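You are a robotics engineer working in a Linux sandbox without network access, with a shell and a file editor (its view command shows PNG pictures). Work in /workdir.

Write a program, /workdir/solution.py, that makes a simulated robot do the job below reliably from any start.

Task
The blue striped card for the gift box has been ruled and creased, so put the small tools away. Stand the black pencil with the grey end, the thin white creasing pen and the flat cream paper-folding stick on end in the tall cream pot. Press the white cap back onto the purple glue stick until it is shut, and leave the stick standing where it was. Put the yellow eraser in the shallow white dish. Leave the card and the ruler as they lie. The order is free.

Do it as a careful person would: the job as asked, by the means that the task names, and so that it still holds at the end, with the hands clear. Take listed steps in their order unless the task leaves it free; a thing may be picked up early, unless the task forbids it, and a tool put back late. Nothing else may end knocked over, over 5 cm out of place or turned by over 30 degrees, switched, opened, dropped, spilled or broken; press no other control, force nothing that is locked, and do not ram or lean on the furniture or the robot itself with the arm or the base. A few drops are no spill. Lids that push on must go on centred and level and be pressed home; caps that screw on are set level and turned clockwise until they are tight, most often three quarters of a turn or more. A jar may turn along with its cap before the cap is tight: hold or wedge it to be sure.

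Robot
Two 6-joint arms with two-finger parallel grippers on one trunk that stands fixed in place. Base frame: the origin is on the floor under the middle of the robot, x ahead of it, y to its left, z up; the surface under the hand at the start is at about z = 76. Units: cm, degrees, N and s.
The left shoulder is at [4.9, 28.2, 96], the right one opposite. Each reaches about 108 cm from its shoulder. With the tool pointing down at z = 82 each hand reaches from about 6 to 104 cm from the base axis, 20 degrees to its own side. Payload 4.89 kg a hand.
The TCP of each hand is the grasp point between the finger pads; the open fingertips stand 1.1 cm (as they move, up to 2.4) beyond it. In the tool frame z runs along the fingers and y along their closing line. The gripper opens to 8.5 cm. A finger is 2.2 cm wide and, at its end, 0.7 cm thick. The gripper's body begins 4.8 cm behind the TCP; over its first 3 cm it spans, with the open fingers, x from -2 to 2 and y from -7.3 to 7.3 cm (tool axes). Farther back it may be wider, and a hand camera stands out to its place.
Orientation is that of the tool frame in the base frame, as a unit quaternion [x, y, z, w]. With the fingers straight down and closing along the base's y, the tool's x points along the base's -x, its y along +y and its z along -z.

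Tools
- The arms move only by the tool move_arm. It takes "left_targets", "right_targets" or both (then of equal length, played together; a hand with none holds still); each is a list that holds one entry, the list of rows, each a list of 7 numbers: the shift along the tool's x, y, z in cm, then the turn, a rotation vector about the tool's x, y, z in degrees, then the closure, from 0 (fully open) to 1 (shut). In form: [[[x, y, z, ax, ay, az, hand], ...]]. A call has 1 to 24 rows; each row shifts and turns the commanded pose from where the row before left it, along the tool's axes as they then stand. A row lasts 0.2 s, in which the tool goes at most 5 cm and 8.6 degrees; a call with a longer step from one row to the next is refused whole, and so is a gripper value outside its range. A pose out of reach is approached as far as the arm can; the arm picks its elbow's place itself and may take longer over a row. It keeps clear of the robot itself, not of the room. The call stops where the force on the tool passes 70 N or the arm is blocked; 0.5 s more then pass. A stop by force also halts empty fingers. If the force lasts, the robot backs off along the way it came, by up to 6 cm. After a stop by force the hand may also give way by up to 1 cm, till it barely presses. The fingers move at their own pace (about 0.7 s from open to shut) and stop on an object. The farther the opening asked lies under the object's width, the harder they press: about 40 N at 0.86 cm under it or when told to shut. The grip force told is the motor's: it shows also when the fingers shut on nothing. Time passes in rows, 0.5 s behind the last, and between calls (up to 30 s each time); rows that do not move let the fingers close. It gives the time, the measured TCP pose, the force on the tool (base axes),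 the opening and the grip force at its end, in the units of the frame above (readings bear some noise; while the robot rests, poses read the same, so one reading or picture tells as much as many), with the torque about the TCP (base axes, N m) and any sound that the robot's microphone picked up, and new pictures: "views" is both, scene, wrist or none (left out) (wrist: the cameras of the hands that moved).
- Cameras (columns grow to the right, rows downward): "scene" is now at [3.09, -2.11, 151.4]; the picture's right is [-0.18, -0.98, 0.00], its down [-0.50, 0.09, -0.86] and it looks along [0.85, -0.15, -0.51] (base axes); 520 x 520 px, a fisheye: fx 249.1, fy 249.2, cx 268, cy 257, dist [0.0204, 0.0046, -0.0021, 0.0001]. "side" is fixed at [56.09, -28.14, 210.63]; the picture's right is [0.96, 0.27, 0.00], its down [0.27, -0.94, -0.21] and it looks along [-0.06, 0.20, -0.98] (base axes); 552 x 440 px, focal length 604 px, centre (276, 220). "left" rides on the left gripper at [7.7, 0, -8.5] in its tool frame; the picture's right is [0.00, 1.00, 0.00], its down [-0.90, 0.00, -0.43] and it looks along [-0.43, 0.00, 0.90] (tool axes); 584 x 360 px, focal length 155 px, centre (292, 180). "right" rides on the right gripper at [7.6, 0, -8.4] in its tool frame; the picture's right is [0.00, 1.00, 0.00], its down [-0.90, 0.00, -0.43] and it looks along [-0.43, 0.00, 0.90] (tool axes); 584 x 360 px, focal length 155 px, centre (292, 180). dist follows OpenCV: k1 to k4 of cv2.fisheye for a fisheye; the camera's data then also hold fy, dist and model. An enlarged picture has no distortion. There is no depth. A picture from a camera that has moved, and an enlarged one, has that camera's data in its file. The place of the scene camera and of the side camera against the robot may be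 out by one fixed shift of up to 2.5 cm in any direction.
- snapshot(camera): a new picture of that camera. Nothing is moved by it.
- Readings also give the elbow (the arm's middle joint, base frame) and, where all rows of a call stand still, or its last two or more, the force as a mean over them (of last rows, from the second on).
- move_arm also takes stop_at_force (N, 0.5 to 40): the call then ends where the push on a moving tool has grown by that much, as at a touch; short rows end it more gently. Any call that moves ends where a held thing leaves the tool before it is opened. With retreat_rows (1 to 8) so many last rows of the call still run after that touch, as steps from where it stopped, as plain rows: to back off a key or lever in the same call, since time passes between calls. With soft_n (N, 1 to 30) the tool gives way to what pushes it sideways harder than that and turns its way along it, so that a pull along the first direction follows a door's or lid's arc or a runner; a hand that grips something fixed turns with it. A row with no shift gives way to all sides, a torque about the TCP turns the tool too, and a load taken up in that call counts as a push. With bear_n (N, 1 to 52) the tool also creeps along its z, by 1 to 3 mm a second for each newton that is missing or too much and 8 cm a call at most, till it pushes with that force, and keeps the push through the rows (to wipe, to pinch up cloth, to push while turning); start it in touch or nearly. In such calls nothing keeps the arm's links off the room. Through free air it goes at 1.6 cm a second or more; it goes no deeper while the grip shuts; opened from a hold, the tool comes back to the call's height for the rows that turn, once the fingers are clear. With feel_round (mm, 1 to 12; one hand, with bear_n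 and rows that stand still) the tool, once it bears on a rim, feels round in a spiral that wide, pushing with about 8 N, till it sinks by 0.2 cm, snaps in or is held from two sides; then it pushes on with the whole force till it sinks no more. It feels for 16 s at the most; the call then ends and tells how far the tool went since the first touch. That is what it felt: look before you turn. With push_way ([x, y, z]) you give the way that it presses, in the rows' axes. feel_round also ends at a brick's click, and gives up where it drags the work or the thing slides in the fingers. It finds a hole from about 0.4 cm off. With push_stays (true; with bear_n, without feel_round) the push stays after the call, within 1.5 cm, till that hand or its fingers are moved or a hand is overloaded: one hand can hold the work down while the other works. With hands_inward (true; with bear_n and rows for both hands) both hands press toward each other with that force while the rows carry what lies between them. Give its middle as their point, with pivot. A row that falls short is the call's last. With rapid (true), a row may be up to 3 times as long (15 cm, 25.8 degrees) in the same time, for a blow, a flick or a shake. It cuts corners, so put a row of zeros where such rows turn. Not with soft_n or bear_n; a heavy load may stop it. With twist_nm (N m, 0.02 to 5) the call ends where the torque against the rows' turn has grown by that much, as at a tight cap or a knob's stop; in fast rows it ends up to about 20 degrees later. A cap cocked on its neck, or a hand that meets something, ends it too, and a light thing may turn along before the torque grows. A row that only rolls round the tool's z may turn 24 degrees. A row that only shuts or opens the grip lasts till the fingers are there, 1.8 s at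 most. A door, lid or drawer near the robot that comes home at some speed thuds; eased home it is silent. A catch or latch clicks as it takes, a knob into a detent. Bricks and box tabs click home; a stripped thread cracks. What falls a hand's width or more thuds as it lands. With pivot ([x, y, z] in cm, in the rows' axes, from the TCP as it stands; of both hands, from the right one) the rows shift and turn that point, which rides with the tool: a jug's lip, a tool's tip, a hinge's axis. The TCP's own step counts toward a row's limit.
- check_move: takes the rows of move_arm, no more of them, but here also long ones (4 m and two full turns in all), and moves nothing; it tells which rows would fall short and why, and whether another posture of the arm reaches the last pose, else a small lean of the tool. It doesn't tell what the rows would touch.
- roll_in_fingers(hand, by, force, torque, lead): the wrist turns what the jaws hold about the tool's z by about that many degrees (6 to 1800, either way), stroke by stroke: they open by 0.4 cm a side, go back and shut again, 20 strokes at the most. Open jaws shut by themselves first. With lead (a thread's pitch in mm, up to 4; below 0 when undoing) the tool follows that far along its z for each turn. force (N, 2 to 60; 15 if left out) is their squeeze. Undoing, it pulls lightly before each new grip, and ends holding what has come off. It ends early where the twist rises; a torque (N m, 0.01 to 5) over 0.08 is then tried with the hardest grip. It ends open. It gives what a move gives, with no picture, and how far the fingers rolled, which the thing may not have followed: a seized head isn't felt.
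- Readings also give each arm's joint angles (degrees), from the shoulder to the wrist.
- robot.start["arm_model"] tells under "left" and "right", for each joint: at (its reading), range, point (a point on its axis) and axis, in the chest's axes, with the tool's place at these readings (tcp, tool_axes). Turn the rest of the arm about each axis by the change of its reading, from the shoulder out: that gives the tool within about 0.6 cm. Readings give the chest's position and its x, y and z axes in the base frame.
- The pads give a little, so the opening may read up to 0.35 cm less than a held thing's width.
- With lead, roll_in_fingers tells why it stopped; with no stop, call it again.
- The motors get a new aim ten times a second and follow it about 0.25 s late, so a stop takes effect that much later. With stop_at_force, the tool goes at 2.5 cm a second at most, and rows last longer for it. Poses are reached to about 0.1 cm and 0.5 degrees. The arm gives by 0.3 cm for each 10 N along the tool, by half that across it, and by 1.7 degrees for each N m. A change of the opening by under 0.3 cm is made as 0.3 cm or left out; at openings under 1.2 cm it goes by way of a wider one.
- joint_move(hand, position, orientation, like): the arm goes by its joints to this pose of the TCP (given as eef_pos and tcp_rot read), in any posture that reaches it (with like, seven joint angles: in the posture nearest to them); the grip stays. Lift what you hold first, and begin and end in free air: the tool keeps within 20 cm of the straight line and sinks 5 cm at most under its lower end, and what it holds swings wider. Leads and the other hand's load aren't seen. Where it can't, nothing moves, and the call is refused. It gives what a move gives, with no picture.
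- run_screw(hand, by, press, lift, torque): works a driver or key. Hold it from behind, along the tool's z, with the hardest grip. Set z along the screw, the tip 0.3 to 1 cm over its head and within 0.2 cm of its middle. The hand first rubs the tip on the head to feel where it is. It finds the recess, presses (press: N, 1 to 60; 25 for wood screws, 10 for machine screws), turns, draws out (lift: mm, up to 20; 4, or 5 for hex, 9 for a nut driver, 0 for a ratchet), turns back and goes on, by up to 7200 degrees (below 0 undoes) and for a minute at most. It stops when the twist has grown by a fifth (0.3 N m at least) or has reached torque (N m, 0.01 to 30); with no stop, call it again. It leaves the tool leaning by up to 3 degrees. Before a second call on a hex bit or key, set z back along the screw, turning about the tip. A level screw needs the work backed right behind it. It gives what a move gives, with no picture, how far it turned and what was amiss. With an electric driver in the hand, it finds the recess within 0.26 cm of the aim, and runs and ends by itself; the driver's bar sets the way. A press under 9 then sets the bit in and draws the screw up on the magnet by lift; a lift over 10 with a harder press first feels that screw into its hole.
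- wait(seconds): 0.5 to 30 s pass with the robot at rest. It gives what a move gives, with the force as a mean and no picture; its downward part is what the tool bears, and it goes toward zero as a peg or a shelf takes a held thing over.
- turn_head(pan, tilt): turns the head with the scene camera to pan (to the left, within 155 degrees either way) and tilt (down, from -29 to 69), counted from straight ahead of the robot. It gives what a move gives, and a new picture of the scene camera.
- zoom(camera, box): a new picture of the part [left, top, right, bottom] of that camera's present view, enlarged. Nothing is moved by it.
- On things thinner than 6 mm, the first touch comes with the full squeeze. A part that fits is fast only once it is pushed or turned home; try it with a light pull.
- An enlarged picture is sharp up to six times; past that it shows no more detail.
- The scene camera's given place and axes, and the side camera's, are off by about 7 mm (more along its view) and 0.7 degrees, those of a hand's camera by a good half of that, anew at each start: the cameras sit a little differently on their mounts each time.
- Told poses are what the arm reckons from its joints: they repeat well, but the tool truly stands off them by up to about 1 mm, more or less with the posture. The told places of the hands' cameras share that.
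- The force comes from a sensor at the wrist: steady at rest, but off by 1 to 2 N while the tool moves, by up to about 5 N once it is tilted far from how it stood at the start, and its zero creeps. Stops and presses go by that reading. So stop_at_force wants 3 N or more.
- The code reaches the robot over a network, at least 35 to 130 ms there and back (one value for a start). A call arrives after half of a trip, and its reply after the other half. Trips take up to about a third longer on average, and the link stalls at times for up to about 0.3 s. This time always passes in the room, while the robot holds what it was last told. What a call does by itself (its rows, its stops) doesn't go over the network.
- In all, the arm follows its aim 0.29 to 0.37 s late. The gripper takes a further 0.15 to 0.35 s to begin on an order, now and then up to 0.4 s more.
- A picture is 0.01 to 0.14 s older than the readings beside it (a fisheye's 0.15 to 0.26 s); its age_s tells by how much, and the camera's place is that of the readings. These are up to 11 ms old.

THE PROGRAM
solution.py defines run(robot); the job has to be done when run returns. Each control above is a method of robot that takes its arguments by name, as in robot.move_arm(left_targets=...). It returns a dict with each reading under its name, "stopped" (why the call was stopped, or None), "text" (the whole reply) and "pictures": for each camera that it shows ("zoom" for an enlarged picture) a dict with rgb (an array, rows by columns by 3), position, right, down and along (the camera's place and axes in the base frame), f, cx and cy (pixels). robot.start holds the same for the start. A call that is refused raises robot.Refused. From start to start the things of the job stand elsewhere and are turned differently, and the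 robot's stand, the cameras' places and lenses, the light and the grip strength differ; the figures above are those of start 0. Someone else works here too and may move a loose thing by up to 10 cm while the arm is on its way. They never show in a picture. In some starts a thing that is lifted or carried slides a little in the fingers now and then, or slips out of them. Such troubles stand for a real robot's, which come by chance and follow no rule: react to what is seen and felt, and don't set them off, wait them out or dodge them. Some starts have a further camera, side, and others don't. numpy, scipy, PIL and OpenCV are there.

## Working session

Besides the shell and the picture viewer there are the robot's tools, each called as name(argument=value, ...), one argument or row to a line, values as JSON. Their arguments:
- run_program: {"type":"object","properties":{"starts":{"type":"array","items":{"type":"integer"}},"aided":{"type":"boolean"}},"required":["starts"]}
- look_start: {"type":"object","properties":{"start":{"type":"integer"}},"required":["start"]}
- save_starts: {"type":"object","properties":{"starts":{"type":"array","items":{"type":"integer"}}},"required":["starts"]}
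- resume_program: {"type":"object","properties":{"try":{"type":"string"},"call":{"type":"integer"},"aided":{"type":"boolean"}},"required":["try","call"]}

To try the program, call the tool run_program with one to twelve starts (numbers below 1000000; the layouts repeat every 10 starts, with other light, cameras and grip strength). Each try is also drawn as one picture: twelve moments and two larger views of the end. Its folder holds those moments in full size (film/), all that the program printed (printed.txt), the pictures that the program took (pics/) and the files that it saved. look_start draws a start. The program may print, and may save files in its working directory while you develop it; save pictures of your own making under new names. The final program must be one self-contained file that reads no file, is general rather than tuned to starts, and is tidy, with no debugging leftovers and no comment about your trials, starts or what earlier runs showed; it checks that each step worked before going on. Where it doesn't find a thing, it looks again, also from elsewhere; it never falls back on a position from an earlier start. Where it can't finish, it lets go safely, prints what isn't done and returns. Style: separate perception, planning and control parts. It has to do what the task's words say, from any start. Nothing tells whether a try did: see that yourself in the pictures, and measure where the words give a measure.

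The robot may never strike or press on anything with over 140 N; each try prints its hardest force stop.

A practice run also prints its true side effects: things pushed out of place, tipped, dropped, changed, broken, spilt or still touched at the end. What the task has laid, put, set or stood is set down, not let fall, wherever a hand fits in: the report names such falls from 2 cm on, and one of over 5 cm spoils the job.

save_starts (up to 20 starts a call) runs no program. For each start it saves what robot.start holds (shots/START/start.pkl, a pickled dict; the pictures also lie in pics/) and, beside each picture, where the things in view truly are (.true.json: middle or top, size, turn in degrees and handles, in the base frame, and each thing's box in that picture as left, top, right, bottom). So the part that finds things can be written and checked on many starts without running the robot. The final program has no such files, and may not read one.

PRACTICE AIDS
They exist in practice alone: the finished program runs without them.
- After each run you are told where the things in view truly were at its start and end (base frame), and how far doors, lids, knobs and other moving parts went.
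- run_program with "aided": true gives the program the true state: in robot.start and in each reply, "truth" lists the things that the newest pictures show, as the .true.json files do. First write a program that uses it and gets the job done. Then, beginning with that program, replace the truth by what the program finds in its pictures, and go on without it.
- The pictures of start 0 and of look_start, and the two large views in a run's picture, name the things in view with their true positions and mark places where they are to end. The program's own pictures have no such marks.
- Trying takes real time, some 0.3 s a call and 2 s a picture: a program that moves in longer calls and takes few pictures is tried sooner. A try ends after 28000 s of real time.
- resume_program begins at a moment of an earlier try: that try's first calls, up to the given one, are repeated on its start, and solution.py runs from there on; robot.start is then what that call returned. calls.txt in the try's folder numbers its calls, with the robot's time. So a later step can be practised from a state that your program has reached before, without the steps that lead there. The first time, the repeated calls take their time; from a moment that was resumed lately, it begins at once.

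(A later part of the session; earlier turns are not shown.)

```bash
cd /workdir/dev && cat parts/2b_shapes.py
```

```text
# ----------------------------------------------------------------------------
# Perception: matching shapes to a view
# ----------------------------------------------------------------------------

# A profile lists corners as (place along the axis, half width, colour up to the next corner).
# The glue stick's ends at its collar, so that it suits the stick both open and shut.
PROFILES = {
    "pencil": [(-7.55, 0, "grey"), (-7.55, 0.37, "grey"), (-5.55, 0.37, None), (-5.2, 0.37, "black"),
               (6.85, 0.37, "mirrored white"), (7.65, 0.02, None)],
    "pen": [(-6.78, 0, "white"), (-6.78, 0.37, "white"), (-6.1, 0.45, "white"), (1.88, 0.47, "rose"),
            (5.05, 0.49, "rose"), (5.07, 0.3, None), (6.1, 0.08, None), (6.8, 0.06, None)],
    "folding stick": [(-7.1, 0, "cream"), (-7.1, 0.95, "cream"), (5.68, 0.95, "cream"), (6.3, 0.77, "cream"),
                      (7.1, 0.32, "cream"), (7.15, 0, None)],
    "eraser": [(-2.27, 0.95, None), (-2.05, 1.0, "yellow"), (0.66, 0.99, "mirrored white"), (2.27, 0.95, None)],
    "cap": [(-1.25, 0, "shaded white"), (-1.25, 0.9, "white"), (-1.25, 1.13, "mirrored white"),
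            (1.15, 1.13, "bright white"), (1.27, 1.03, "bright white"), (1.27, 0, None)],
    "glue stick": [(-3.7, 1.05, "mirrored white"), (-2.53, 1.07, "purple"), (1.78, 1.08, "mirrored white"),
                   (2.06, 1.05, None)],
    "pot": [(-4.47, 3.02, "mirrored white"), (4.46, 3.2, "white"), (4.46, 2.79, "hollow"), (4.46, 0, None)],
    "dish": [(1.82, 5.18, "white"), (1.85, 4.99, "white"), (1.85, 0, None)],
}
TELLTALE_COLOURS = ("rose", "black", "cream", "yellow")
BOXY = ("eraser", "folding stick")
FAINT = 0.28
SEEN = 0.42
SURE = 0.58
FINE = 0.04
GRID = 0.3
LIT_DEPTH = 3.0
TRIALS = 20000
RANDOM = np.random.default_rng(0)

# Edges of an open finger pad in the tool frame, with y counted from the pad's face.
PAD_OUTLINE = np.array([[(-1.05, 0.0, -2.5), (-1.03, 0.0, 0.6)], [(-0.6, 0.0, 1.08), (0.7, 0.0, 1.1)],
                        [(0.97, 0.1, 0.98), (0.97, 0.62, 0.98)], [(1.1, 0.67, 0.15), (1.1, 0.67, 0.7)],
                        [(-0.95, 0.0, -2.64), (-0.6, 0.0, -2.64)]])

Match = namedtuple("Match", "score thing")


def cap_colours(pose):
    """The colours that replace those of a standing cap where it lies on its side or is raised into the hand's shade."""
    if np.all(np.abs(pose.axis[..., 2]) < 0.7):
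        return {"white": "side-lit white", "bright white": "side-lit white", "mirrored white": "white"}
    return {"bright white": "any white"} if np.all(pose.centre[..., 2] > DESK + 3.0) else {}


class Shape:
    """The edges and colours that a thing shows, sampled at a spacing.

    A sample is (place along the axis, half width, angle from the side that faces the camera,
    -1 or 1 on the outline, -1 or 1 on an end face).
    """

    def __init__(self, name, spacing):
        self.name, self.size = name, SIZES[name]
        profile = PROFILES[name]
        edges, flanks, patches = [], [], defaultdict(list)
        for (*first, colour), (*second, _) in zip(profile, profile[1:]):
            run = np.subtract(second, first)
            count = int(round(np.linalg.norm(run) / spacing))
            for share in (np.arange(count) + 0.5) / count:
                spot = first + share * run
                if run[0] > 0.15:
                    edges += [[(*(spot + step * run), 90 * side, side, 0) for step in (0, 0.01)] for side in (-1, 1)]
                    patches[colour] += [(*spot, angle, 0, 0) for angle in (-35, 0, 35)]
                    if colour in TELLTALE_COLOURS:
                        flanks += [(*(spot + (0, 0.5 * abs(side))), 90 * side, side, 0) for side in (0, -1, 1)]
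                elif self.end_at(spot[0]):
                    patches[colour] += [(*spot, angle, 0, self.end_at(spot[0])) for angle in (45, 135, 225, 315)]
        for (*_, colour_before), (along, radius, colour) in zip(profile[:1] + profile, profile):
            end = self.end_at(along)
            if radius > 0.2 and (end or colour != colour_before):
                angles = np.linspace(-180, 180, int(np.clip(2 * np.pi * radius / spacing, 8, 32)), endpoint=False)
                edges += [[(along, radius, angle + step, 0, end) for step in (0, 1)]
                          for angle in angles if end or abs(angle) < 80]
        self.edges, self.onward = np.array(edges, np.float32).transpose(1, 0, 2)
        self.flanks = np.array(flanks, np.float32)
        thirds = np.digitize(self.edges[:, 0] / self.size.length, [-1 / 6, 1 / 6])
        self.stretches = np.eye(3, dtype=np.float32)[thirds * (name in RODS)]
        self.patches = {colour: np.array(samples, np.float32) for colour, samples in patches.items() if colour}
        self.main_colour = max(self.patches, key=lambda colour: len(self.patches[colour]))

    def end_at(self, along):
        return np.sign(along) * (abs(along) > self.size.length / 2 - 0.15)

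    def place(self, samples, poses, eye):
        """Where the samples lie in each pose, and whether their side and their end squarely face the eye."""
        along, radius, angle, outline, end = samples.T
        flatness = self.size.thickness / self.size.width
        frames = np.stack([poses.axis, poses.across, np.cross(poses.axis, poses.across)], axis=1).astype(np.float32)
        beyond, beside, above = (frames @ (eye - poses.centre).astype(np.float32)[..., None]).transpose(1, 0, 2)
        above, angle = above / flatness, np.radians(angle)
        away = np.hypot(beside, above) + 1e-6
        side_faces = away * np.where(outline, 0.7, np.cos(angle)) > radius * (1 + np.abs(beyond) * radius / 40)
        if self.name in BOXY:
            beside, above = np.cbrt(np.cbrt([beside, above]))
        angle = angle + np.arctan2(above, beside) - outline * np.arcsin(np.minimum(radius / away, 1))
        cos, sin = np.cos(angle), np.sin(angle)
        if self.name in BOXY:
            radius = radius / np.maximum(np.maximum(np.abs(cos), np.abs(sin)), 0.78)
        local = np.stack([np.broadcast_to(along, cos.shape), radius * cos, radius * flatness * sin], axis=-1)
        return poses.centre[:, None] + local @ frames, side_faces, beyond * end > self.size.length / 2

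    def edge_scores(self, view, poses, tolerance, exposed, least, screens):
        points, side_faces, end_faces = self.place(self.edges, poses, view.lens.position)
        match, in_sight = view.edge_match(points, self.place(self.onward, poses, view.lens.position)[0], tolerance)
        facing = (side_faces | end_faces) & exposed(points)
        seen = (facing & in_sight & view.past(screens, points)).astype(np.float32)
        expected = np.maximum(np.maximum(seen.sum(axis=1), least * facing.sum(axis=1)), 0.2 * len(self.edges))
        in_stretches = np.maximum(seen @ self.stretches, least * facing @ self.stretches)
        weakest_stretch = (((match * seen) @ self.stretches + 1) / (in_stretches + 1)).min(axis=1)
        return (match * seen).sum(axis=1) / expected * np.minimum(0.6 + weakest_stretch, 1.0)

    def colour_scores(self, view, poses, exposed, screens):
        logs, weights = 0.0, 1e-6
        recoloured = cap_colours(poses[:1]) if self.name == "cap" else {}
        for colour, samples in self.patches.items():
            points, side_faces, end_faces = self.place(samples, poses, view.lens.position)
            match, in_sight = view.colour_match(points, recoloured.get(colour, colour))
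            seen = np.where(samples[:, 4], end_faces, side_faces) & exposed(points)
            seen &= in_sight & view.past(screens, points)
            count = seen.sum(axis=1)
            logs = logs + np.sqrt(count) * np.log(0.1 + 0.9 * (match * seen).sum(axis=1) / np.maximum(count, 1))
            weights = weights + np.sqrt(count)
        return np.exp(logs / weights)

    def contrast_scores(self, view, poses):
        """How clearly the telltale colour stands out against what lies on either side of it."""
        if not len(self.flanks):
            return 1.0
        points = self.place(self.flanks, poses, view.lens.position)[0]
        middle, left, right = (points[:, first::3] for first in range(3))
        return np.minimum(0.35 + np.minimum(view.contrast(middle, left), view.contrast(middle, right)).mean(axis=1), 1)

    def scores(self, view, poses, tolerance, exposed=lambda points: True, least=0.6, screens=()):
        """How well each pose suits the view, from 0 to 1.

        Only points that are exposed count. The score falls where under `least` of these is in sight
        past the screens, and for a rod that is seen end on.
        """
        scores = (self.edge_scores(view, poses, tolerance, exposed, least, screens)
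                  * self.colour_scores(view, poses, exposed, screens) * self.contrast_scores(view, poses))
        broadside = np.linalg.norm(np.cross(poses.axis, unit(view.lens.position - poses.centre)), axis=1)
        return scores * np.minimum(broadside / 0.33, 1.0) if self.name in RODS else scores


SHAPES = {name: Shape(name, 0.35) for name in SIZES}
ROUGH_SHAPES = {name: Shape(name, np.clip(max(size) / 6, 0.8, 1.6)) for name, size in SIZES.items()}


def maximise(score, dimensions, coarse, rounds=9, count=120):
    """The best of ever closer random trials; score takes rows of unit spread and a shrinking tolerance."""
    best, spread = np.zeros(dimensions), np.eye(dimensions)
    for tolerance in np.geomspace(coarse, FINE, rounds):
        trials = RANDOM.multivariate_normal(best, spread, count)
        leaders = trials[np.argsort(-score(trials, tolerance))[:count // 8]]
        best = leaders[:count // 20].mean(axis=0)
        spread = 0.9 * (leaders - best).T @ (leaders - best) / len(leaders) + 0.15 * spread
    return best


def fit(view, guess, shifts, turns=(), pivot=None, stiffness=0.0, **sight):
    """Refine a pose by multiples of these shifts and turns; stiffness holds it near the guess."""
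    moves = np.array([(*shift, 0, 0, 0) for shift in shifts] + [(0, 0, 0, *turn) for turn in turns])

    def score(trials, tolerance):
        return SHAPES[guess.name].scores(view, guess.moved(trials @ moves, pivot), tolerance, **sight)

    best = maximise(lambda trials, tolerance: score(trials, tolerance) - stiffness * (trials ** 2).sum(axis=1),
                    len(moves), coarse=0.25, rounds=5 + len(moves), count=40 * len(moves))
    return Match(score(best[None], FINE)[0], guess.moved(best @ moves, pivot))


def best_guesses(view, poses, count, **sight):
    """The few distinct poses, out of many, that suit the view best."""
    for shapes, tolerance in ((ROUGH_SHAPES, 0.3), (SHAPES, 0.2)):
        batches = np.array_split(np.arange(len(poses.centre)), 1 + len(poses.centre) // 2000)
        scores = [shapes[poses.name].scores(view, poses[batch], tolerance, **sight) for batch in batches]
        poses = poses[np.argsort(-np.concatenate(scores))[:600]]
    guesses = []
    while len(poses.centre) and len(guesses) < count:
        guesses.append(poses[0])
        poses = poses[poses.distance(poses[0]) > 0.8 + poses.size.length / 10]
    return guesses


def best_match(matches):
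    return max(matches, key=lambda match: match.score, default=Match(0.0, None))


def outweighs(elsewhere, expected):
    """Whether a match is good enough, and enough better than the one at the expected pose, to be believed."""
    if elsewhere.score < SURE - 0.05:
        return False
    return elsewhere.score > expected.score + 0.02 + 0.04 * min(elsewhere.thing.distance(expected.thing), 3.0)


def fit_on_desk(view, guess, spread, **sight):
    """Refine the place and heading of a thing at rest."""
    turns = [] if abs(guess.axis[2]) > 0.9 else [UP * np.degrees(spread / guess.size.length)]
    return fit(view, guess, spread * np.eye(3)[:2], turns, **sight)


def attitudes(name):
    """The ways in which a thing may rest at the origin, the usual one first."""
    length, width, thickness = SIZES[name]
    lying, standing = Thing.along(name, thickness / 2 * UP, level(0.0)), Thing.along(name, length / 2 * UP, UP)
    if name == "cap":
        return [standing, replace(standing, axis=-UP), lying]
    if name == "eraser":
        return [lying, Thing(name, width / 2 * UP, level(0.0), UP)]
    return [standing if name in STANDING else lying]


def likely_poses(view, attitude, spots):
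    """Poses of a thing at those spots whose colour allows for it."""
    if abs(attitude.axis[2]) > 0.9:
        on_desk, in_sight = view.colour_match(spots + attitude.size.length * UP, "desk")
        spots = spots[in_sight & (on_desk < 0.9)]
        return attitude.moved(np.c_[spots, np.zeros_like(spots)])
    match, in_sight = view.colour_match(spots + attitude.centre, SHAPES[attitude.name].main_colour)
    spots = spots[in_sight & (match > 0.4) & (view.colour_match(spots + attitude.centre, "desk")[0] < 0.9)]
    headings = int(np.clip(40000 / max(len(spots), 1), 8, 40))
    yaws = 360.0 * (np.arange(headings) + RANDOM.random((len(spots), 1))).ravel() / headings
    return attitude.moved(np.c_[np.repeat(spots, headings, axis=0), np.outer(yaws, UP)])


def openness(view, thing):
    """The share of a thing's surroundings that is bare desk or card."""
    around = thing.surroundings(0.9)
    if thing.name in RODS:
        line, aside = np.linspace(thing.foot, thing.top, 12), (thing.size.width / 2 + 0.9) * thing.across
        around = np.vstack([line - aside, line + aside])
    bare, in_sight = view.colour_match(around, "bare")
    return (bare * in_sight).sum() / max(in_sight.sum(), 1)


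def search_desk(view, name, spots, **sight):
    """The likeliest matches of a thing at rest on one of these spots."""
    matches = []
    for rank, attitude in enumerate(attitudes(name)):
        for guess in best_guesses(view, likely_poses(view, attitude, spots), 2 if rank else 4, **sight):
            score, thing = fit_on_desk(view, guess, 0.4, **sight)
            in_dish = thing.centre[2] > DESK + attitude.centre[2] + DISH_FLOOR / 2
            score *= (0.88 if rank else 1.0) * min(0.5 + in_dish + openness(view, thing), 1.0)
            matches.append(Match(score, thing))
    return matches


def search_pot(view, rod, pot):
    """The best match of a rod that leans in the pot, the same way up as it was and not far from there."""
    def exposed(points):
        to_eye, depth = view.lens.position - points, pot.top[2] - points[..., 2:]
        at_rim = points + to_eye * depth / np.maximum(to_eye[..., 2:], 0.1) - pot.top
        return depth[..., 0] < LIT_DEPTH * (np.linalg.norm(at_rim, axis=-1) < POT_BORE)

    def directions():
        return level(RANDOM.uniform(0, 360, TRIALS))

    def near_wall():
        return (POT_BORE - 0.3 - RANDOM.exponential(0.2, (TRIALS, 1))) * directions()

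    feet = pot.foot + POT_FLOOR * UP + near_wall()
    ways = unit(pot.top + near_wall() - feet)
    poses = Thing(rod.name, feet + ways * rod.size.length / 2, np.copysign(1, rod.axis[2]) * ways,
                  unit(np.cross(ways, directions())))
    nearest = poses[np.argsort(poses.distance(rod))[:TRIALS // 50]]
    guesses = best_guesses(view, nearest, 1, exposed=exposed) + best_guesses(view, poses, 3, exposed=exposed)
    matches = [fit(view, guess, 0.15 * np.eye(3)[:2], [*np.eye(3)[:2], 12 * guess.axis], stiffness=0.003,
                   exposed=exposed) for guess in guesses]
    return max(matches, key=lambda match: match.score - 0.04 * min(match.thing.distance(rod), 5.0))


def covers(view, rod, other):
    """Whether a rod's outline takes in the upper part of another rod."""
    normal = unit(np.cross(rod.axis, rod.centre - view.lens.position))
    upper = other.centre + np.outer((2.5, 6.5), other.axis * np.sign(other.axis[2]))
    return np.abs((upper - rod.centre) @ normal).max() < rod.extent(normal) / 2 + 0.1


def fit_on_stick(view, stick):
    """The best match of the cap on the glue stick, at any depth; at the very top it may sit askew."""
    caps = [Thing.along("cap", stick.top + (SIZES["cap"].length / 2 - depth) * UP, UP)
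            for depth in np.linspace(0.0, CAP_TRAVEL, 3)]
    return best_match(fit(view, cap, np.diag([0.03, 0.03, 0.5]), play * np.eye(3)[:2], cap.foot, stiffness=0.01)
                      for cap, play in zip(caps, (12.0, 2.0, 0.5)))


def fit_in_hand(view, arm):
    """The best match of the held thing, which may have slid and swung between the pads."""
    guess, y = arm.load, arm.axes[:, 1]
    grip, swing = arm.to_base([0, 0, FINGERTIP - 0.5]), np.degrees(0.1 / guess.size.length)
    slides = np.array([0.3 * guess.axis, 0.12 * np.cross(y, guess.axis), 0.1 * y])
    freedom = dict(shifts=slides, turns=[swing * np.cross(y, guess.axis), 3.0 * y], pivot=grip, stiffness=0.007)
    slips = RANDOM.normal(size=(TRIALS, 3)) * RANDOM.uniform(0.3, 3.0, (TRIALS, 1))
    poses = guess.moved(np.c_[slips[:, :2] @ slides[:2], np.outer(7.0 * slips[:, 2], y)], grip)
    near, far = (fit(view, pose, **freedom) for pose in [guess, *best_guesses(view, poses, 1)])
    return far if outweighs(far, near) else near


def mount_error(view, arm):
    """How far a hand camera sits off its told place, in the tool frame, as the open pads show."""
    lines = np.concatenate([(PAD_OUTLINE + [0, arm.gap / 2, 0]) * [1, side, 1] for side in (-1, 1)])
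    points = np.linspace(lines[:, 0], lines[:, 1], 13)
    points, onward = points[:-1].reshape(-1, 3), points[1:].reshape(-1, 3)

    def score(errors, tolerance):
        match, _ = view.edge_match(*(arm.to_base(p - errors[:, None]) for p in (points, onward)), tolerance)
        return match.mean(axis=1)

    trials = RANDOM.normal(0, 0.55, (TRIALS, 3))
    rough = trials[np.argmax(score(trials, 0.08))]
    return rough + 0.08 * maximise(lambda steps, tolerance: score(rough + 0.08 * steps, tolerance / 2), 3, 0.15)
```

```bash
cd /workdir/dev && cat parts/2c_eyes.py
```

```text
# ----------------------------------------------------------------------------
# Perception: keeping track of the desk
# ----------------------------------------------------------------------------

STRAY = 12.0
DESK_TINT = (0.25, 0.2)
DESK_MIDDLE = grid(np.arange(45, 90), np.arange(-45, 45), [DESK])
SURVEYED = {"left": grid((31, 102), (-30, 58), [DESK]), "right": grid((31, 102), (-58, 30), [DESK])}


def colour_cast(view):
    """How far white is off in a view of the desk, judged by the desk's pink."""
    row, column, _ = view.pixels(DESK_MIDDLE)
    pinkness, warmth = np.median(view.tints[row, column, :2], axis=0) - DESK_TINT
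    return np.array([0.25 * pinkness, 0.95 * warmth - 0.25 * pinkness, 0.0])


def desk_corner(views):
    """Where the desk's pink begins, along x and along y."""
    steps, votes = (np.arange(20.0, 60.0, 0.5), np.arange(-85.0, -25.0, 0.5)), -0.01
    for view in views:
        row, column, in_sight = view.pixels(grid(*steps, [DESK]))
        votes = votes + in_sight * np.sign(view.tints[row, column] @ [1.0, -0.5, 0.0] - 0.075)
    inside = votes.reshape(len(steps[0]), -1)[::-1, ::-1].cumsum(axis=0).cumsum(axis=1)[::-1, ::-1]
    row, column = np.unravel_index(np.argmax(inside), inside.shape)
    return np.array([steps[0][row], steps[1][column]])


def clutter_hull(views, world):
    """Points over the desk that all views leave open to be filled by other things than the job's."""
    columns = world.resting_spots(world.corner, FAR_CORNER, 0.8)[:, None] + np.outer(np.arange(0.5, 10.0), UP)
    filled = np.ones(columns.shape[:2], bool)
    for view in views:
        known = np.zeros(view.rgb.shape[:2], np.uint8)
        for thing in world.things.values():
            cv2.fillConvexPoly(known, cv2.convexHull(view.lens.project(thing.surroundings(0.9)).astype(np.int32)), 1)
        row, column, in_sight = view.pixels(columns)
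        filled &= in_sight & (known[row, column] == 0) & (view.colour_match(columns, "bare")[0] < 0.1)
    return columns[np.logical_and.accumulate(filled, axis=1)]


class Eyes:
    """Takes pictures with the hand cameras and brings the world up to date."""

    def __init__(self, robot, world, arms):
        self.world = world
        self.cameras = {arm.side: Camera(robot, arm, other) for arm, other in itertools.permutations(arms.values())}
        self.doubts = defaultdict(float)
        self.certainties = defaultdict(float)
        self.sightings = {}
        self.illusions = defaultdict(list)

    def calibrate(self):
        """Find each camera's true place from its view of the open fingers, and its colour cast from the desk."""
        for camera in self.cameras.values():
            pads = camera.arm.to_base(grid((-1.3, 1.3), (-5.6, 5.6), (-2.8, 1.5)))
            camera.correction = mount_error(camera.look(pads, past_hand=False), camera.arm)
            camera.cast = colour_cast(camera.look(DESK_MIDDLE))

    def note(self, match, view):
        """Take a sighting unless it agrees with a closer one; tell by how much the known pose changes.

        A camera errs alike each time it looks from one place, so its last sighting from there shows small moves.
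        """
        thing = match.thing
        old, doubt = self.world.things.get(thing.name), view.lens.doubt(thing.centre)
        change, tolerance = np.inf if old is None else old.distance(thing), doubt + self.doubts[thing.name]
        viewpoint = (thing.name, *view.lens.position.round())
        if viewpoint in self.sightings:
            tolerance *= 2 * (self.sightings[viewpoint].distance(thing) < 0.8)
        self.sightings[viewpoint] = thing
        if change < tolerance and doubt > self.doubts[thing.name] + 0.25:
            return 0.0
        self.world.place(thing)
        self.doubts[thing.name], self.certainties[thing.name] = doubt, match.score
        return change

    def survey(self):
        """Look over the whole desk with both hands at rest."""
        views = [camera.look(SURVEYED[side], tiles=(3, 2)) for side, camera in self.cameras.items()]
        self.world.corner = desk_corner(views)
        for name in (*STANDING, *HOMES):
            found = self.search(name, views, self.world.corner, FAR_CORNER)
            if not (found or name in STANDING or self.world.at_home(name)):
                self.world.things.pop(name, None)
        self.world.clutter = clutter_hull(views, self.world)

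    def scan(self, arm, spot, reach):
        """Look for the missing things round a spot."""
        view = self.cameras[arm.side].look(spot + grid((-reach, reach), (-reach, reach), [0]), tiles=(2, 2))
        for name in self.world.missing():
            self.search(name, [view], spot - reach, spot + reach)

    def search(self, name, views, low, high):
        """Find a thing between two corners, best where all views agree; tell whether it is there.

        A thing that has been put away and now seems to lie elsewhere has to be checked again.
        """
        spots, screens = self.world.resting_spots(low, high, GRID, name), self.world.screens(name)
        put_away = self.world.done(name)
        needed, best = SURE + 0.05 if self.world.at_home(name) else SEEN, None
        for view in views:
            for score, thing in search_desk(view, name, spots, least=0.8, screens=screens):
                score *= 0.7 ** sum(np.linalg.norm(thing.centre - place) < 3.0 for place in self.illusions[name])
                if score > needed:
                    support = [fit_on_desk(other, thing, 0.7).score for other in views
                               if other is not view and other.past(screens, thing.centre)]
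                    score = (2 * score + min([score, *support])) / 3
                if score > needed:
                    needed, best = score, (Match(score, thing), view)
        if best and put_away and np.linalg.norm(best[0].thing.centre - self.world[name].centre) > 3.0:
            self.world.unchecked.add(name)
        elif best:
            self.note(*best)
        return bool(best)

    def find_near(self, view, old, reach):
        """The best match of a thing at its known place or, if clearly so, near it."""
        spots = self.world.resting_spots(old.centre - reach, old.centre + reach, GRID, old.name)
        screens = self.world.screens(old.name)
        there = fit_on_desk(view, old, 0.5, screens=screens)
        near = best_match(search_desk(view, old.name, spots, least=0.8, screens=screens))
        return near if outweighs(near, there) else there

    def track(self, name):
        """Follow a thing that may have been moved; tell by how much its known pose changes."""
        old, gone = self.world[name], False
        for camera in sorted(self.cameras.values(), key=lambda camera: camera.lens.doubt(old.centre)):
            if camera.faces(old.centre):
                view = camera.look(old.surroundings(STRAY))
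                match = self.find_near(view, old, STRAY)
                if match.score > SEEN:
                    return self.note(match, view)
                desk, in_sight = view.colour_match(old.surroundings(-old.size.width / 4), "desk")
                gone = gone or (desk * in_sight).mean() > 0.9
        if gone:
            raise Setback(f"the {name} has gone from its place")
        return 0.0

    def measure(self, arm, name):
        """Measure a thing from close by; tell by how much its known pose changes."""
        old = self.world[name]
        view = self.cameras[arm.side].look(old.surroundings(1.5))
        match = self.find_near(view, old, 2.5)
        if match.score < SURE - 0.05:
            change = self.track(name)
            if change > 1.0:
                return change
            if name not in STANDING or match.score < FAINT:
                self.illusions[name].append(old.centre)
                raise Setback(f"the {name} cannot be made out from close by")
        self.doubts[name] = STRAY
        return self.note(match, view)

    def measure_held(self, arm):
        """Bring the held thing's pose in the hand up to date."""
        view = self.cameras[arm.side].look(arm.load.surroundings(1.5), past_hand=False)
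        match = fit_in_hand(view, arm)
        if match.score > SEEN + 0.1 * min(match.thing.distance(arm.load), 1.0):
            arm.held = match.thing.in_tool(arm.position, arm.axes)

    def contents(self, arm, home):
        """Look what is in the pot, in the dish or on the glue stick, and how; tell the names."""
        thing, seen = self.world[home], []
        reach = np.vstack([thing.surroundings(2.0), thing.top + grid((-5, 5), (-5, 5), [7]) * (home == "pot")])
        view = self.cameras[arm.side].look(reach)
        names = [name for name in HOMES if HOMES[name] == home and not (arm.held and arm.held.name == name)]
        for name in sorted(names, key=self.world.at_home, reverse=True):
            expected = self.world.at_home(name)
            if home == "pot":
                guesses = [self.world[name]] if expected else [Thing.along(name, thing.top, way) for way in (UP, -UP)]
                match = best_match(search_pot(view, guess, thing) for guess in guesses)
                if not expected and any(covers(view, self.world[other], match.thing) for other in seen):
                    continue
            elif home == "dish":
                spots = self.world.resting_spots(thing.centre - 2.5, thing.centre + 2.5, GRID, name)
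                match = best_match(search_desk(view, name, spots))
            else:
                match = fit_on_stick(view, fit_on_desk(view, thing, 0.3).thing)
            elsewhere = self.certainties[name] * (name in self.world.things and not expected)
            if match.score > (SEEN if expected and name != "cap" else max(SURE, elsewhere)):
                self.world.place(match.thing)
                self.certainties[name] = match.score
                seen.append(name)
        return seen
```

```bash
cd /workdir/dev && cat parts/3_planning.py parts/4_control.py
```

```text
# ----------------------------------------------------------------------------
# Planning
# ----------------------------------------------------------------------------

HOVER = 4.0
POT_ENTRY = 11.0
DISH_ENTRY = 4.5
OVERHANG = 6.0
REST = {"left": np.array([42.0, 30.0, 128.0, 0.0, -22.0]),
        "right": np.array([42.0, -30.0, 128.0, 0.0, -22.0])}
MIDDLE = np.array([55.0, 0.0, DESK])
YAWS = np.arange(-180.0, 180.0, 15.0)
UNUSABLE = 1e3

Grasp = namedtuple("Grasp", "side pose gap held")
Insertion = namedtuple("Insertion", "yaw lean foot")
Option = namedtuple("Option", "cost pose insertion", defaults=[None])


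class NoGrasp(Setback):
    """A thing cannot be taken, from where it lies, in a way that suits the step."""


def distance_to(thing, points):
    """How far points lie from a thing's surface; the pot and the dish are hollow."""
    length, width, thickness = thing.size
    offset = points - thing.centre
    along = offset @ thing.axis
    offset = offset - along[..., None] * thing.axis
    if thing.name in RODS or thing.name == "eraser":
        play = (width - thickness) / 2
        offset = offset - np.clip(offset @ thing.across, -play, play)[..., None] * thing.across
        beyond = np.maximum(np.abs(along) - (length - thickness) / 2, 0)
        return np.hypot(np.linalg.norm(offset, axis=-1), beyond) - thickness / 2
    aside, beyond = np.linalg.norm(offset, axis=-1) - width / 2, np.abs(along) - length / 2
    if thing.name in ("pot", "dish"):
        aside = np.maximum(aside, -aside - (SIZES["pot"].width / 2 - POT_BORE))
    return np.hypot(np.maximum(aside, 0), np.maximum(beyond, 0)) + np.minimum(np.maximum(aside, beyond), 0)


def hanging_end(held):
    """The free end of a held rod and the direction to it, in the tool frame."""
    way = held.axis * np.sign(held.axis[0])
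    return held.centre + way * held.size.length / 2, way


def pitch_to_hang(way):
    """The pitch at which this direction of the tool frame points straight down."""
    return -np.degrees(np.arctan2(way[0], way[2]))


def insertion_pose(held, pot, insertion, height):
    """The hand pose with the rod's end on the insertion line, at a height above the pot's foot."""
    end, way = hanging_end(held)
    slope = np.tan(np.radians(insertion.lean)) * level(insertion.yaw)
    place = pot.foot + insertion.foot + height * UP + (height - POT_FLOOR) * slope
    return pose_with(end, place, insertion.yaw, pitch_to_hang(way) + insertion.lean)


def capping_pose(held, stick, yaw, aside, height, tilt):
    """The hand pose that puts the low inner lip of the tilted cap beside the stick's top edge."""
    pitch = pitch_to_hang(-held.axis)
    lip = held.foot + CAP_BORE * level(yaw) @ tool_axes(yaw, pitch)
    return pose_with(lip, stick.top + (NECK_RADIUS + aside) * level(yaw) + height * UP, yaw, pitch + tilt)


def resting_pose(held, spot, yaw, pitch):
    """The hand pose in which the held thing rests on a spot."""
    return pose_with(held.centre, spot + UP * held.extent(UP @ tool_axes(yaw, pitch)) / 2, yaw, pitch)


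def laying_pose(held, spot, yaw):
    """The hand pose in which a held block lies flat on a spot."""
    normals = np.array([held.across, np.cross(held.axis, held.across)])
    down = max([*normals, *-normals], key=lambda normal: normal[2])
    return resting_pose(held, spot, yaw, pitch_to_hang(down))


def adjusted(grasp, thing):
    """The pose of a grasp on a thing whose place has been measured anew."""
    planned = tool_axes(*grasp.pose[3:]) @ grasp.held.axis
    turn = wrap(2 * (heading(thing.axis) - heading(planned))) / 2 if abs(thing.axis[2]) < 0.5 else 0.0
    return pose_with(grasp.held.centre, thing.centre, grasp.pose[3] + turn, grasp.pose[4])


def rod_grasps(rod):
    """Poses that take a rod, with their costs: best by one end, so that it can hang from the raised hand."""
    ways = [(0.0, 20, 0.0), (0.0, 12, 0.7), (0.0, 4, 2.5), (0.0, 30, 3.0), (1.2, 20, 3.0), (1.2, 10, 3.5),
            (5.0, 0, 8.0), (5.0, 30, 8.0)]
    for sense, (further_in, pitch, cost) in itertools.product((1, -1), ways):
        by_point = sense < 0 and rod.name != "folding stick"
        inset = further_in + ({"pen": 2.5, "pencil": 2.2}[rod.name] if by_point else 1.5)
        place = rod.centre - sense * rod.axis * (rod.size.length / 2 - inset)
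        yaw, corner = heading(-sense * rod.axis), [-FINGER_HALF_WIDTH, 0, FINGERTIP]
        yield pose_with(corner, np.r_[place[:2], DESK + 0.1], yaw, pitch), cost + 0.8 * by_point + 0.3 * (sense < 0)


def eraser_grasps(eraser):
    for turn, pitch in itertools.product((0, 90, 180, 270), (0, -15, 15, -30, 30)):
        place = np.r_[eraser.centre[:2], DESK + 0.25 + FINGER_HALF_WIDTH * abs(np.sin(np.radians(pitch)))]
        pose = pose_with([0, 0, FINGERTIP], place, heading(eraser.axis) + turn, pitch)
        yield pose, abs(pitch) / 10 + turn % 180 / 30


def cap_grasps(cap):
    """Poses that take an upright cap clear of its rim, and any other so that it can be given a quarter turn."""
    if cap.upright:
        return [(pose_with([0, 0, FINGERTIP], cap.foot + 0.75 * UP, yaw, 0), 0.0) for yaw in YAWS]
    along, against, costs = heading(cap.axis), heading(-cap.axis), {-45: 0.0, 45: 2.0, 0: 30.0}
    ways = [(along, 45), (against, -45), (along, 0), (against, 0)] if cap.axis[2] > -0.5 else grid(YAWS, [*costs])
    return [(pose_with([0, 0, FINGERTIP - 0.3], cap.centre, yaw, pitch), costs[pitch]) for yaw, pitch in ways]


GRASPS = {"cap": cap_grasps, "eraser": eraser_grasps, **dict.fromkeys(RODS, rod_grasps)}


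class Planner:
    """Chooses grasps, places and paths by reach and by clearance."""

    def __init__(self, world, arms):
        self.world, self.arms = world, arms
        self.failed_grasps = []
        self.resting = {arm.side: other.kinematics.spheres(REST[other.side], 2.5)
                        for arm, other in itertools.permutations(arms.values())}

    def clearance(self, side, poses, gap, held=None, ignore=()):
        """For each pose: the joint angles, their slack, and the free room round hand, load and arm."""
        joints, slack, links = self.arms[side].kinematics.solve(poses)
        spheres = hand_spheres(gap) if held is None else np.vstack([hand_spheres(gap), held.spheres()])
        points = np.concatenate([carried(poses, spheres), links], axis=1)
        radii = np.r_[spheres[:, 3], np.full(links.shape[1], LINK_RADIUS)]
        bulky = radii > 1.2
        room = np.where(bulky, points[..., 2] - DESK, np.inf)
        room[:, len(spheres):] -= SIZES["pot"].length
        room = np.minimum(room, points[..., 1] - self.world.corner[1] + OVERHANG)
        for name, thing in self.world.things.items():
            if name not in ignore:
                room = np.minimum(room, distance_to(thing, points))
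        for *centre, radius in self.resting[side][self.resting[side][:, 3] > 4.0]:
            room[:, bulky] = np.minimum(room[:, bulky], np.linalg.norm(points[:, bulky] - centre, axis=-1) - radius)
        return joints, slack, (room - radii).min(axis=1)

    def costs(self, side, sequences, gap, ignore=()):
        """The cost of each sequence of poses: low where it is easy to reach and well clear."""
        sequences = np.array(sequences)
        poses = sequences.reshape(-1, 5)
        joints, slack, room = self.clearance(side, poses, gap, ignore=ignore)
        cost = (3.0 / np.clip(room, 0.1, 4.0) + 30.0 / np.clip(slack, 1.0, 30.0) + np.abs(joints[:, 5]) / 300.0
                + self.clutter_cost(poses, gap) + UNUSABLE * ((slack < 4.0) | (room < 0.1)))
        return cost.reshape(sequences.shape[:2]).max(axis=1)

    def clutter_cost(self, poses, gap):
        """A cost for coming near places that other things may fill."""
        spheres = hand_spheres(gap)
        room = cKDTree(self.world.clutter).query(carried(poses, spheres), distance_upper_bound=6.0)[0]
        return 2.0 * np.clip(1.5 - (room - spheres[:, 3]).min(axis=1), 0, 2.5)

    def grasps(self, thing):
        """The usable grasps of a thing as (cost, grasp), the best first."""
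        poses, extra = map(np.array, zip(*GRASPS[thing.name](thing)))
        holds = [thing.in_tool(pose[:3], tool_axes(*pose[3:])) for pose in poses]
        widths = np.round([held.extent(CLOSING) for held in holds], 1)
        sequences = poses[:, None] + np.outer((0, HOVER, 2 * HOVER), np.r_[UP, 0, 0])
        extra = extra + 3.0 * self.hidden(thing, sequences[:, 1])
        found = []
        for side, width, (play, tight) in itertools.product(self.arms, set(widths), ((1.8, 0.0), (0.8, 1.0))):
            costs = self.costs(side, sequences, width + play, ignore=[thing.name]) + extra + tight
            for failed in self.failed_grasps:
                alike = np.linalg.norm(poses[:, :3] - failed.pose[:3], axis=1) < 2.5
                costs += 1.5 * (alike & (np.abs(wrap(poses[:, 3] - failed.pose[3])) < 40)) * (1 + (side == failed.side))
            found += [(costs[i], Grasp(side, poses[i], width + play, holds[i]))
                      for i in np.flatnonzero((widths == width) & (costs < UNUSABLE))]
        return sorted(found, key=lambda entry: entry[0])

    def hidden(self, thing, poses):
        """The share of a thing that others hide from the hand camera in each pose."""
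        eyes, points = carried(poses, np.array([[7.7, 0, -8.5]])), np.linspace(thing.foot, thing.top, 5)
        blocked = np.zeros((len(poses), len(points)), bool)
        for name in set(STANDING) & set(self.world.things) - {thing.name}:
            blocked |= self.world[name].hides(points, eyes, 1.0)
        return blocked.mean(axis=1)

    def best_grasp(self, thing, onward):
        """The grasp that costs least together with the best of the options that onward(grasp) lists."""
        lowest, best, counts = UNUSABLE, None, Counter()
        for cost, grasp in self.grasps(thing):
            counts[grasp.side] += 1
            cost += 0.7 * self.at_rest(grasp.side)
            raised = grasp._replace(pose=shifted(grasp.pose, HOVER * UP))
            worth_trying = cost < lowest and counts[grasp.side] <= (3 if best else 10)
            if worth_trying and self.can_go(grasp.side, raised.pose, grasp.gap):
                with suppress(Setback):
                    cost += self.first_reachable(raised, onward(raised)).cost
                    if cost < lowest:
                        lowest, best = cost, grasp
        if best is None:
            raise NoGrasp(f"there is no way to grasp the {thing.name}")
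        return best

    def insertions(self, side, held, pot, failed=()):
        """The options for a held rod to go straight down into the pot, past its contents."""
        radius, play = held.size.thickness / 2, (held.size.width - held.size.thickness) / 2
        yaws, leans, forth, lanes = grid(YAWS, (3, 7, 11, 15, 19), np.arange(-1.5, 1.6, 0.5),
                                         np.arange(-1.8, 1.9, 0.3)).T
        ahead, aside = level(yaws), level(yaws + 90.0)
        feet = forth[:, None] * ahead + lanes[:, None] * aside
        slopes = UP + np.tan(np.radians(leans))[:, None] * ahead
        line = pot.foot + POT_FLOOR * UP + feet[:, None] + np.arange(0.2, 14, 0.6)[:, None] * slopes[:, None]
        line = np.concatenate([line + lane * aside[:, None] for lane in {-play, 0.0, play}], axis=1)
        to_wall = POT_BORE - np.linalg.norm((line - pot.centre)[..., :2], axis=-1)
        room = np.where(line[..., 2] < pot.top[2] + 0.5, to_wall, np.inf).min(axis=1) - radius
        cost = 1.0 / np.clip(room, 0.05, 0.7) + UNUSABLE * (room < 0.2) + (19 - leans) / 12
        for name in RODS:
            if name != held.name and self.world.at_home(name):
                room = distance_to(self.world[name], line).min(axis=1) - radius
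                cost += 5.0 * np.clip(0.7 - room, 0, None)
        for way in failed:
            cost += 6.0 * np.clip(1.5 - np.linalg.norm(feet - way.foot, axis=1), 0, None)
        per_yaw = len(yaws) // len(YAWS)
        best = (np.argsort(cost.reshape(len(YAWS), -1))[:, :10] + per_yaw * np.arange(len(YAWS))[:, None]).ravel()
        ways = [Insertion(yaws[i], leans[i], feet[i]) for i in best]
        sequences = [[insertion_pose(held, pot, way, height) for height in (POT_ENTRY, 4.0, 2.2, POT_FLOOR)]
                     for way in ways]
        cost = cost[best] + 0.6 * self.costs(side, sequences, held.size.width + 0.8, ignore=[held.name])
        return [Option(cost[i], sequences[i][0], ways[i]) for i in np.argsort(cost) if cost[i] < UNUSABLE / 2]

    def headings(self, side, poses_at, gap, ignore=(), in_view=None):
        """The options to begin a step that may have any heading; poses_at gives its poses at one."""
        sequences = np.array([poses_at(yaw) for yaw in YAWS])
        costs = self.costs(side, sequences, gap, ignore) + np.abs(wrap(YAWS - self.arms[side].pose[3])) / 200.0
        if in_view is not None:
            costs += 4.0 * self.hidden(in_view, sequences[:, 0])
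        return [Option(costs[i], sequences[i, 0]) for i in np.argsort(costs) if costs[i] < UNUSABLE]

    def open_places(self, side, held, pitch):
        """The options to hold a thing above a place where both hands can get at it."""
        places = grid(np.arange(-10, 15, 4), np.arange(-16, 17, 4), YAWS[::2])
        poses = np.array([resting_pose(held, MIDDLE + (x, y, 0), yaw, pitch) for x, y, yaw in places])
        points = carried(poses, held.spheres())
        costs = self.costs(side, poses[:, None], FULL_GAP / 2, [held.name]) + np.linalg.norm(places[:, :2], axis=1) / 8
        costs += 3.0 * np.clip(3.5 - cKDTree(self.world.clutter).query(points)[0].min(axis=1), 0, None)
        for name in set(self.world.things) - {held.name}:
            wanted = 8.0 if name in STANDING else 4.0
            costs += 12.0 * np.clip(1 - distance_to(self.world[name], points).min(axis=1) / wanted, 0, None)
        return [Option(costs[i], shifted(poses[i], HOVER * UP)) for i in np.argsort(costs) if costs[i] < UNUSABLE]

    def viewpoint(self, sides, tool_point, place, pitches=(0, -20, 20, -40), in_view=None):
        """The best side and pose that have a place at this point of the tool frame."""
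        choices = []
        for side, pitch in itertools.product(sides, pitches):
            options = self.headings(side, lambda yaw: [pose_with(tool_point, place, yaw, pitch)], FULL_GAP, (), in_view)
            choices += [(cost + abs(pitch) / 10 + 0.7 * self.at_rest(side), side, pose) for cost, pose, _ in options[:6]]
        for _, side, pose in sorted(choices, key=lambda choice: choice[0]):
            if self.can_go(side, pose):
                return side, pose
        raise Setback("there is no place to look from")

    def first_reachable(self, hand, options):
        """The first of the options to whose pose the hand has a path; a few headings are tried, each once."""
        tried = set()
        for option in options:
            if option.pose[3] not in tried and len(tried) < 10 and self.path(hand, option.pose):
                return option
            tried.add(option.pose[3])
        raise Setback(f"the {hand.side} hand has no way to where its load belongs")

    def at_rest(self, side):
        return np.linalg.norm(self.arms[side].pose[:3] - REST[side][:3]) < 1.0

    def can_go(self, side, goal, gap=FULL_GAP):
        """Whether a hand has a path to a goal; an empty one may go by way of its resting place."""
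        arm = self.arms[side]
        hands = [arm.hand] if arm.held else [Grasp(side, start, gap, None) for start in (arm.pose, REST[side])]
        return any(self.path(hand, goal) for hand in hands)

    def path(self, hand, goal):
        """Waypoints up, across and down to the goal; none if no such path is clear."""
        side, start, gap = hand.side, hand.pose, hand.gap
        ends = self.clearance(side, np.array([start, goal]), gap, hand.held)[2]
        turn = wrap(goal[3] - start[3])
        roomy = np.r_[60.0, np.sign(REST[side][1]) * 12.0]
        heights = [21, 28, 34, 16, 13] if hand.held is None else [11, 14, 18, 22, 28, 34]
        if np.linalg.norm(goal[:2] - start[:2]) < 2.5 and abs(turn) < 20.0:
            heights.insert(0, 0)
        for detour, height, turn in itertools.product((False, True), heights, (turn, turn - np.copysign(360.0, turn))):
            end = np.r_[goal[:3], start[3] + turn, goal[4]]
            top = max(DESK + height, min(start[2], end[2]))
            across = [at_height(start, max(top, start[2])), at_height(end, max(top, end[2]))]
            if detour:
                across[1:1] = [np.r_[roomy, top, start[3], 0.0], np.r_[roomy, top, end[3], 0.0]]
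            waypoints = np.array([start, *across, end])
            legs = [np.linspace(a, b, 2 + int(np.linalg.norm((b - a) / [1.5, 1.5, 1.5, 6, 6])))
                    for a, b in zip(waypoints, waypoints[1:])]
            poses = np.vstack(legs)
            joints, slack, room = self.clearance(side, poses, gap, hand.held)
            from_ends = np.linalg.norm(poses[:, None, :3] - waypoints[[0, -1], :3], axis=-1)
            needed = np.minimum(2.0, (ends - 0.3 + 0.2 * from_ends).min(axis=1))
            needed[:len(legs[0])] = min(0.3, ends[0] - 0.1)
            needed[-len(legs[-1]):] = min(0.3, ends[1] - 0.1)
            if np.all(room >= needed) and slack[1:].min() > 2.0 and np.abs(np.diff(joints, axis=0)).max() < 25.0:
                return list(waypoints[1:])
        return []


# ----------------------------------------------------------------------------
# Control
# ----------------------------------------------------------------------------

class Arm:
    """Moves one hand and keeps track of its commanded pose and its readings."""

    def __init__(self, robot, side):
        self.robot, self.side = robot, side
        self.kinematics = Kinematics(robot.start["arm_model"][side], np.array(robot.start["chest position"]))
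        self.reply = robot.start
        self.aim, self.aim_axes = self.position, self.axes
        self.closure = 1.0 - min(self.gap / FULL_GAP, 1.0)
        self.held = None

    @property
    def position(self):
        return np.array(self.reply[f"{self.side}_eef_pos"], float)

    @property
    def axes(self):
        return Rotation.from_quat(self.reply[f"{self.side}_tcp_rot"]).as_matrix()

    @property
    def gap(self):
        return float(self.reply[f"{self.side}_finger_gap"])

    @property
    def push(self):
        """How hard the tool presses down."""
        return float(self.reply[f"{self.side}_wrist_force"][2])

    @property
    def pose(self):
        """The commanded hand pose."""
        x, y, z = self.aim_axes.T
        return np.r_[self.aim, heading(y) - 90.0, np.degrees(np.arctan2(x[2], -z[2]))]

    @property
    def load(self):
        """The held thing in the base frame."""
        return self.held.in_base(self.position, self.axes)

    @property
    def hand(self):
        """The hand as it sets out on a path, with the fingers as wide as they are about to be."""
        return Grasp(self.side, self.pose, self.gap if self.held else FULL_GAP * (1 - self.closure), self.held)

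    def to_base(self, points):
        return self.position + np.asarray(points) @ self.axes.T

    def heard(self, sound):
        return any(line.startswith("heard") and sound in line for line in self.reply["text"].splitlines())

    def move(self, *waypoints, step=4.0, turn=7.5, rest=0, touch=None):
        """Go through the waypoints. With a touch force given, tell whether a touch ended the move."""
        poses, last = [], self.pose
        whole_turns = 360.0 * np.round((waypoints[0][3] - last[3]) / 360.0)
        last[3] += whole_turns
        for pose in waypoints:
            change = pose - last
            rows = max(np.linalg.norm(change[:3]) / step, np.linalg.norm(change[3:]) / turn)
            if rows > 0.002:
                shares = np.ones(int(np.ceil(rows)))
                if step > 1.0 and rows > 0.5:
                    shares = np.r_[0.4, shares, 0.3]
                poses += [last + share * change for share in np.cumsum(shares) / shares.sum()]
            last = pose
        poses += [last] * (rest or int(not poses))
        options = {} if touch is None else {"stop_at_force": touch}
        for chunk in np.array_split(np.array(poses), -(-len(poses) // 24)):
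            stopped = self.send(chunk, options)
            if stopped and touch is not None and "force" in stopped:
                return True
            if stopped:
                raise Setback(f"the {self.side} arm stopped: {stopped}")
        return False

    def feel_along(self, waypoints):
        """Creep through the waypoints until the tool is stopped twice on the way to one of them."""
        for pose in waypoints:
            if all(self.move(pose, step=0.11, turn=1.3, touch=4.0) for _ in range(2)):
                return

    def send(self, poses, options):
        """Run one call; tell why it ended early, if it did."""
        rows, position, axes = [], self.aim, self.aim_axes
        for pose in poses:
            new_axes = tool_axes(pose[3], pose[4])
            turn = Rotation.from_matrix(axes.T @ new_axes).as_rotvec(degrees=True)
            rows.append([float(v) for v in (*((pose[:3] - position) @ axes), *turn, self.closure)])
            position, axes = pose[:3], new_axes
        self.command(self.robot.move_arm, **{f"{self.side}_targets": [rows]}, **options)
        stopped = self.reply["stopped"]
        if not stopped and np.linalg.norm(self.position - position) > 1.2 + abs(self.push) / 15.0:
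            stopped = "it fell short"
        turned_as_told = Rotation.from_matrix(axes.T @ self.axes).magnitude() < np.radians(1.0)
        self.aim = self.position if stopped else position
        self.aim_axes = axes if turned_as_told or not stopped else self.axes
        return stopped

    def command(self, control, **arguments):
        try:
            self.reply = control(**arguments)
        except self.robot.Refused as refusal:
            raise Setback(f"the {self.side} arm refused: {refusal}") from refusal

    def swing_to(self, pose):
        """Go to a pose in free air by the joints, into the posture that the planner counts on."""
        joints = np.insert(self.kinematics.solve(pose[None])[0][0], 2, 0.0)
        self.command(self.robot.joint_move, hand=self.side, position=pose[:3].tolist(), like=joints.tolist(),
                     orientation=Rotation.from_matrix(tool_axes(*pose[3:])).as_quat().tolist())
        self.aim, self.aim_axes = self.position, self.axes

    def travel(self, waypoints):
        """Move through free air, and take up what the commanded pose has drifted by."""
        self.move(*waypoints, step=4.0 if self.held is None else 3.0)
        error = self.position - self.aim
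        if np.linalg.norm(error) > 0.12:
            self.aim = self.aim + 0.8 * error
            self.move(waypoints[-1])

    def set_gap(self, gap):
        self.closure = float(np.clip(1.0 - gap / FULL_GAP, 0.0, 1.0))
        self.move(self.pose, rest=3)

    def release(self, play):
        self.held = None
        self.set_gap(self.gap + play)
```

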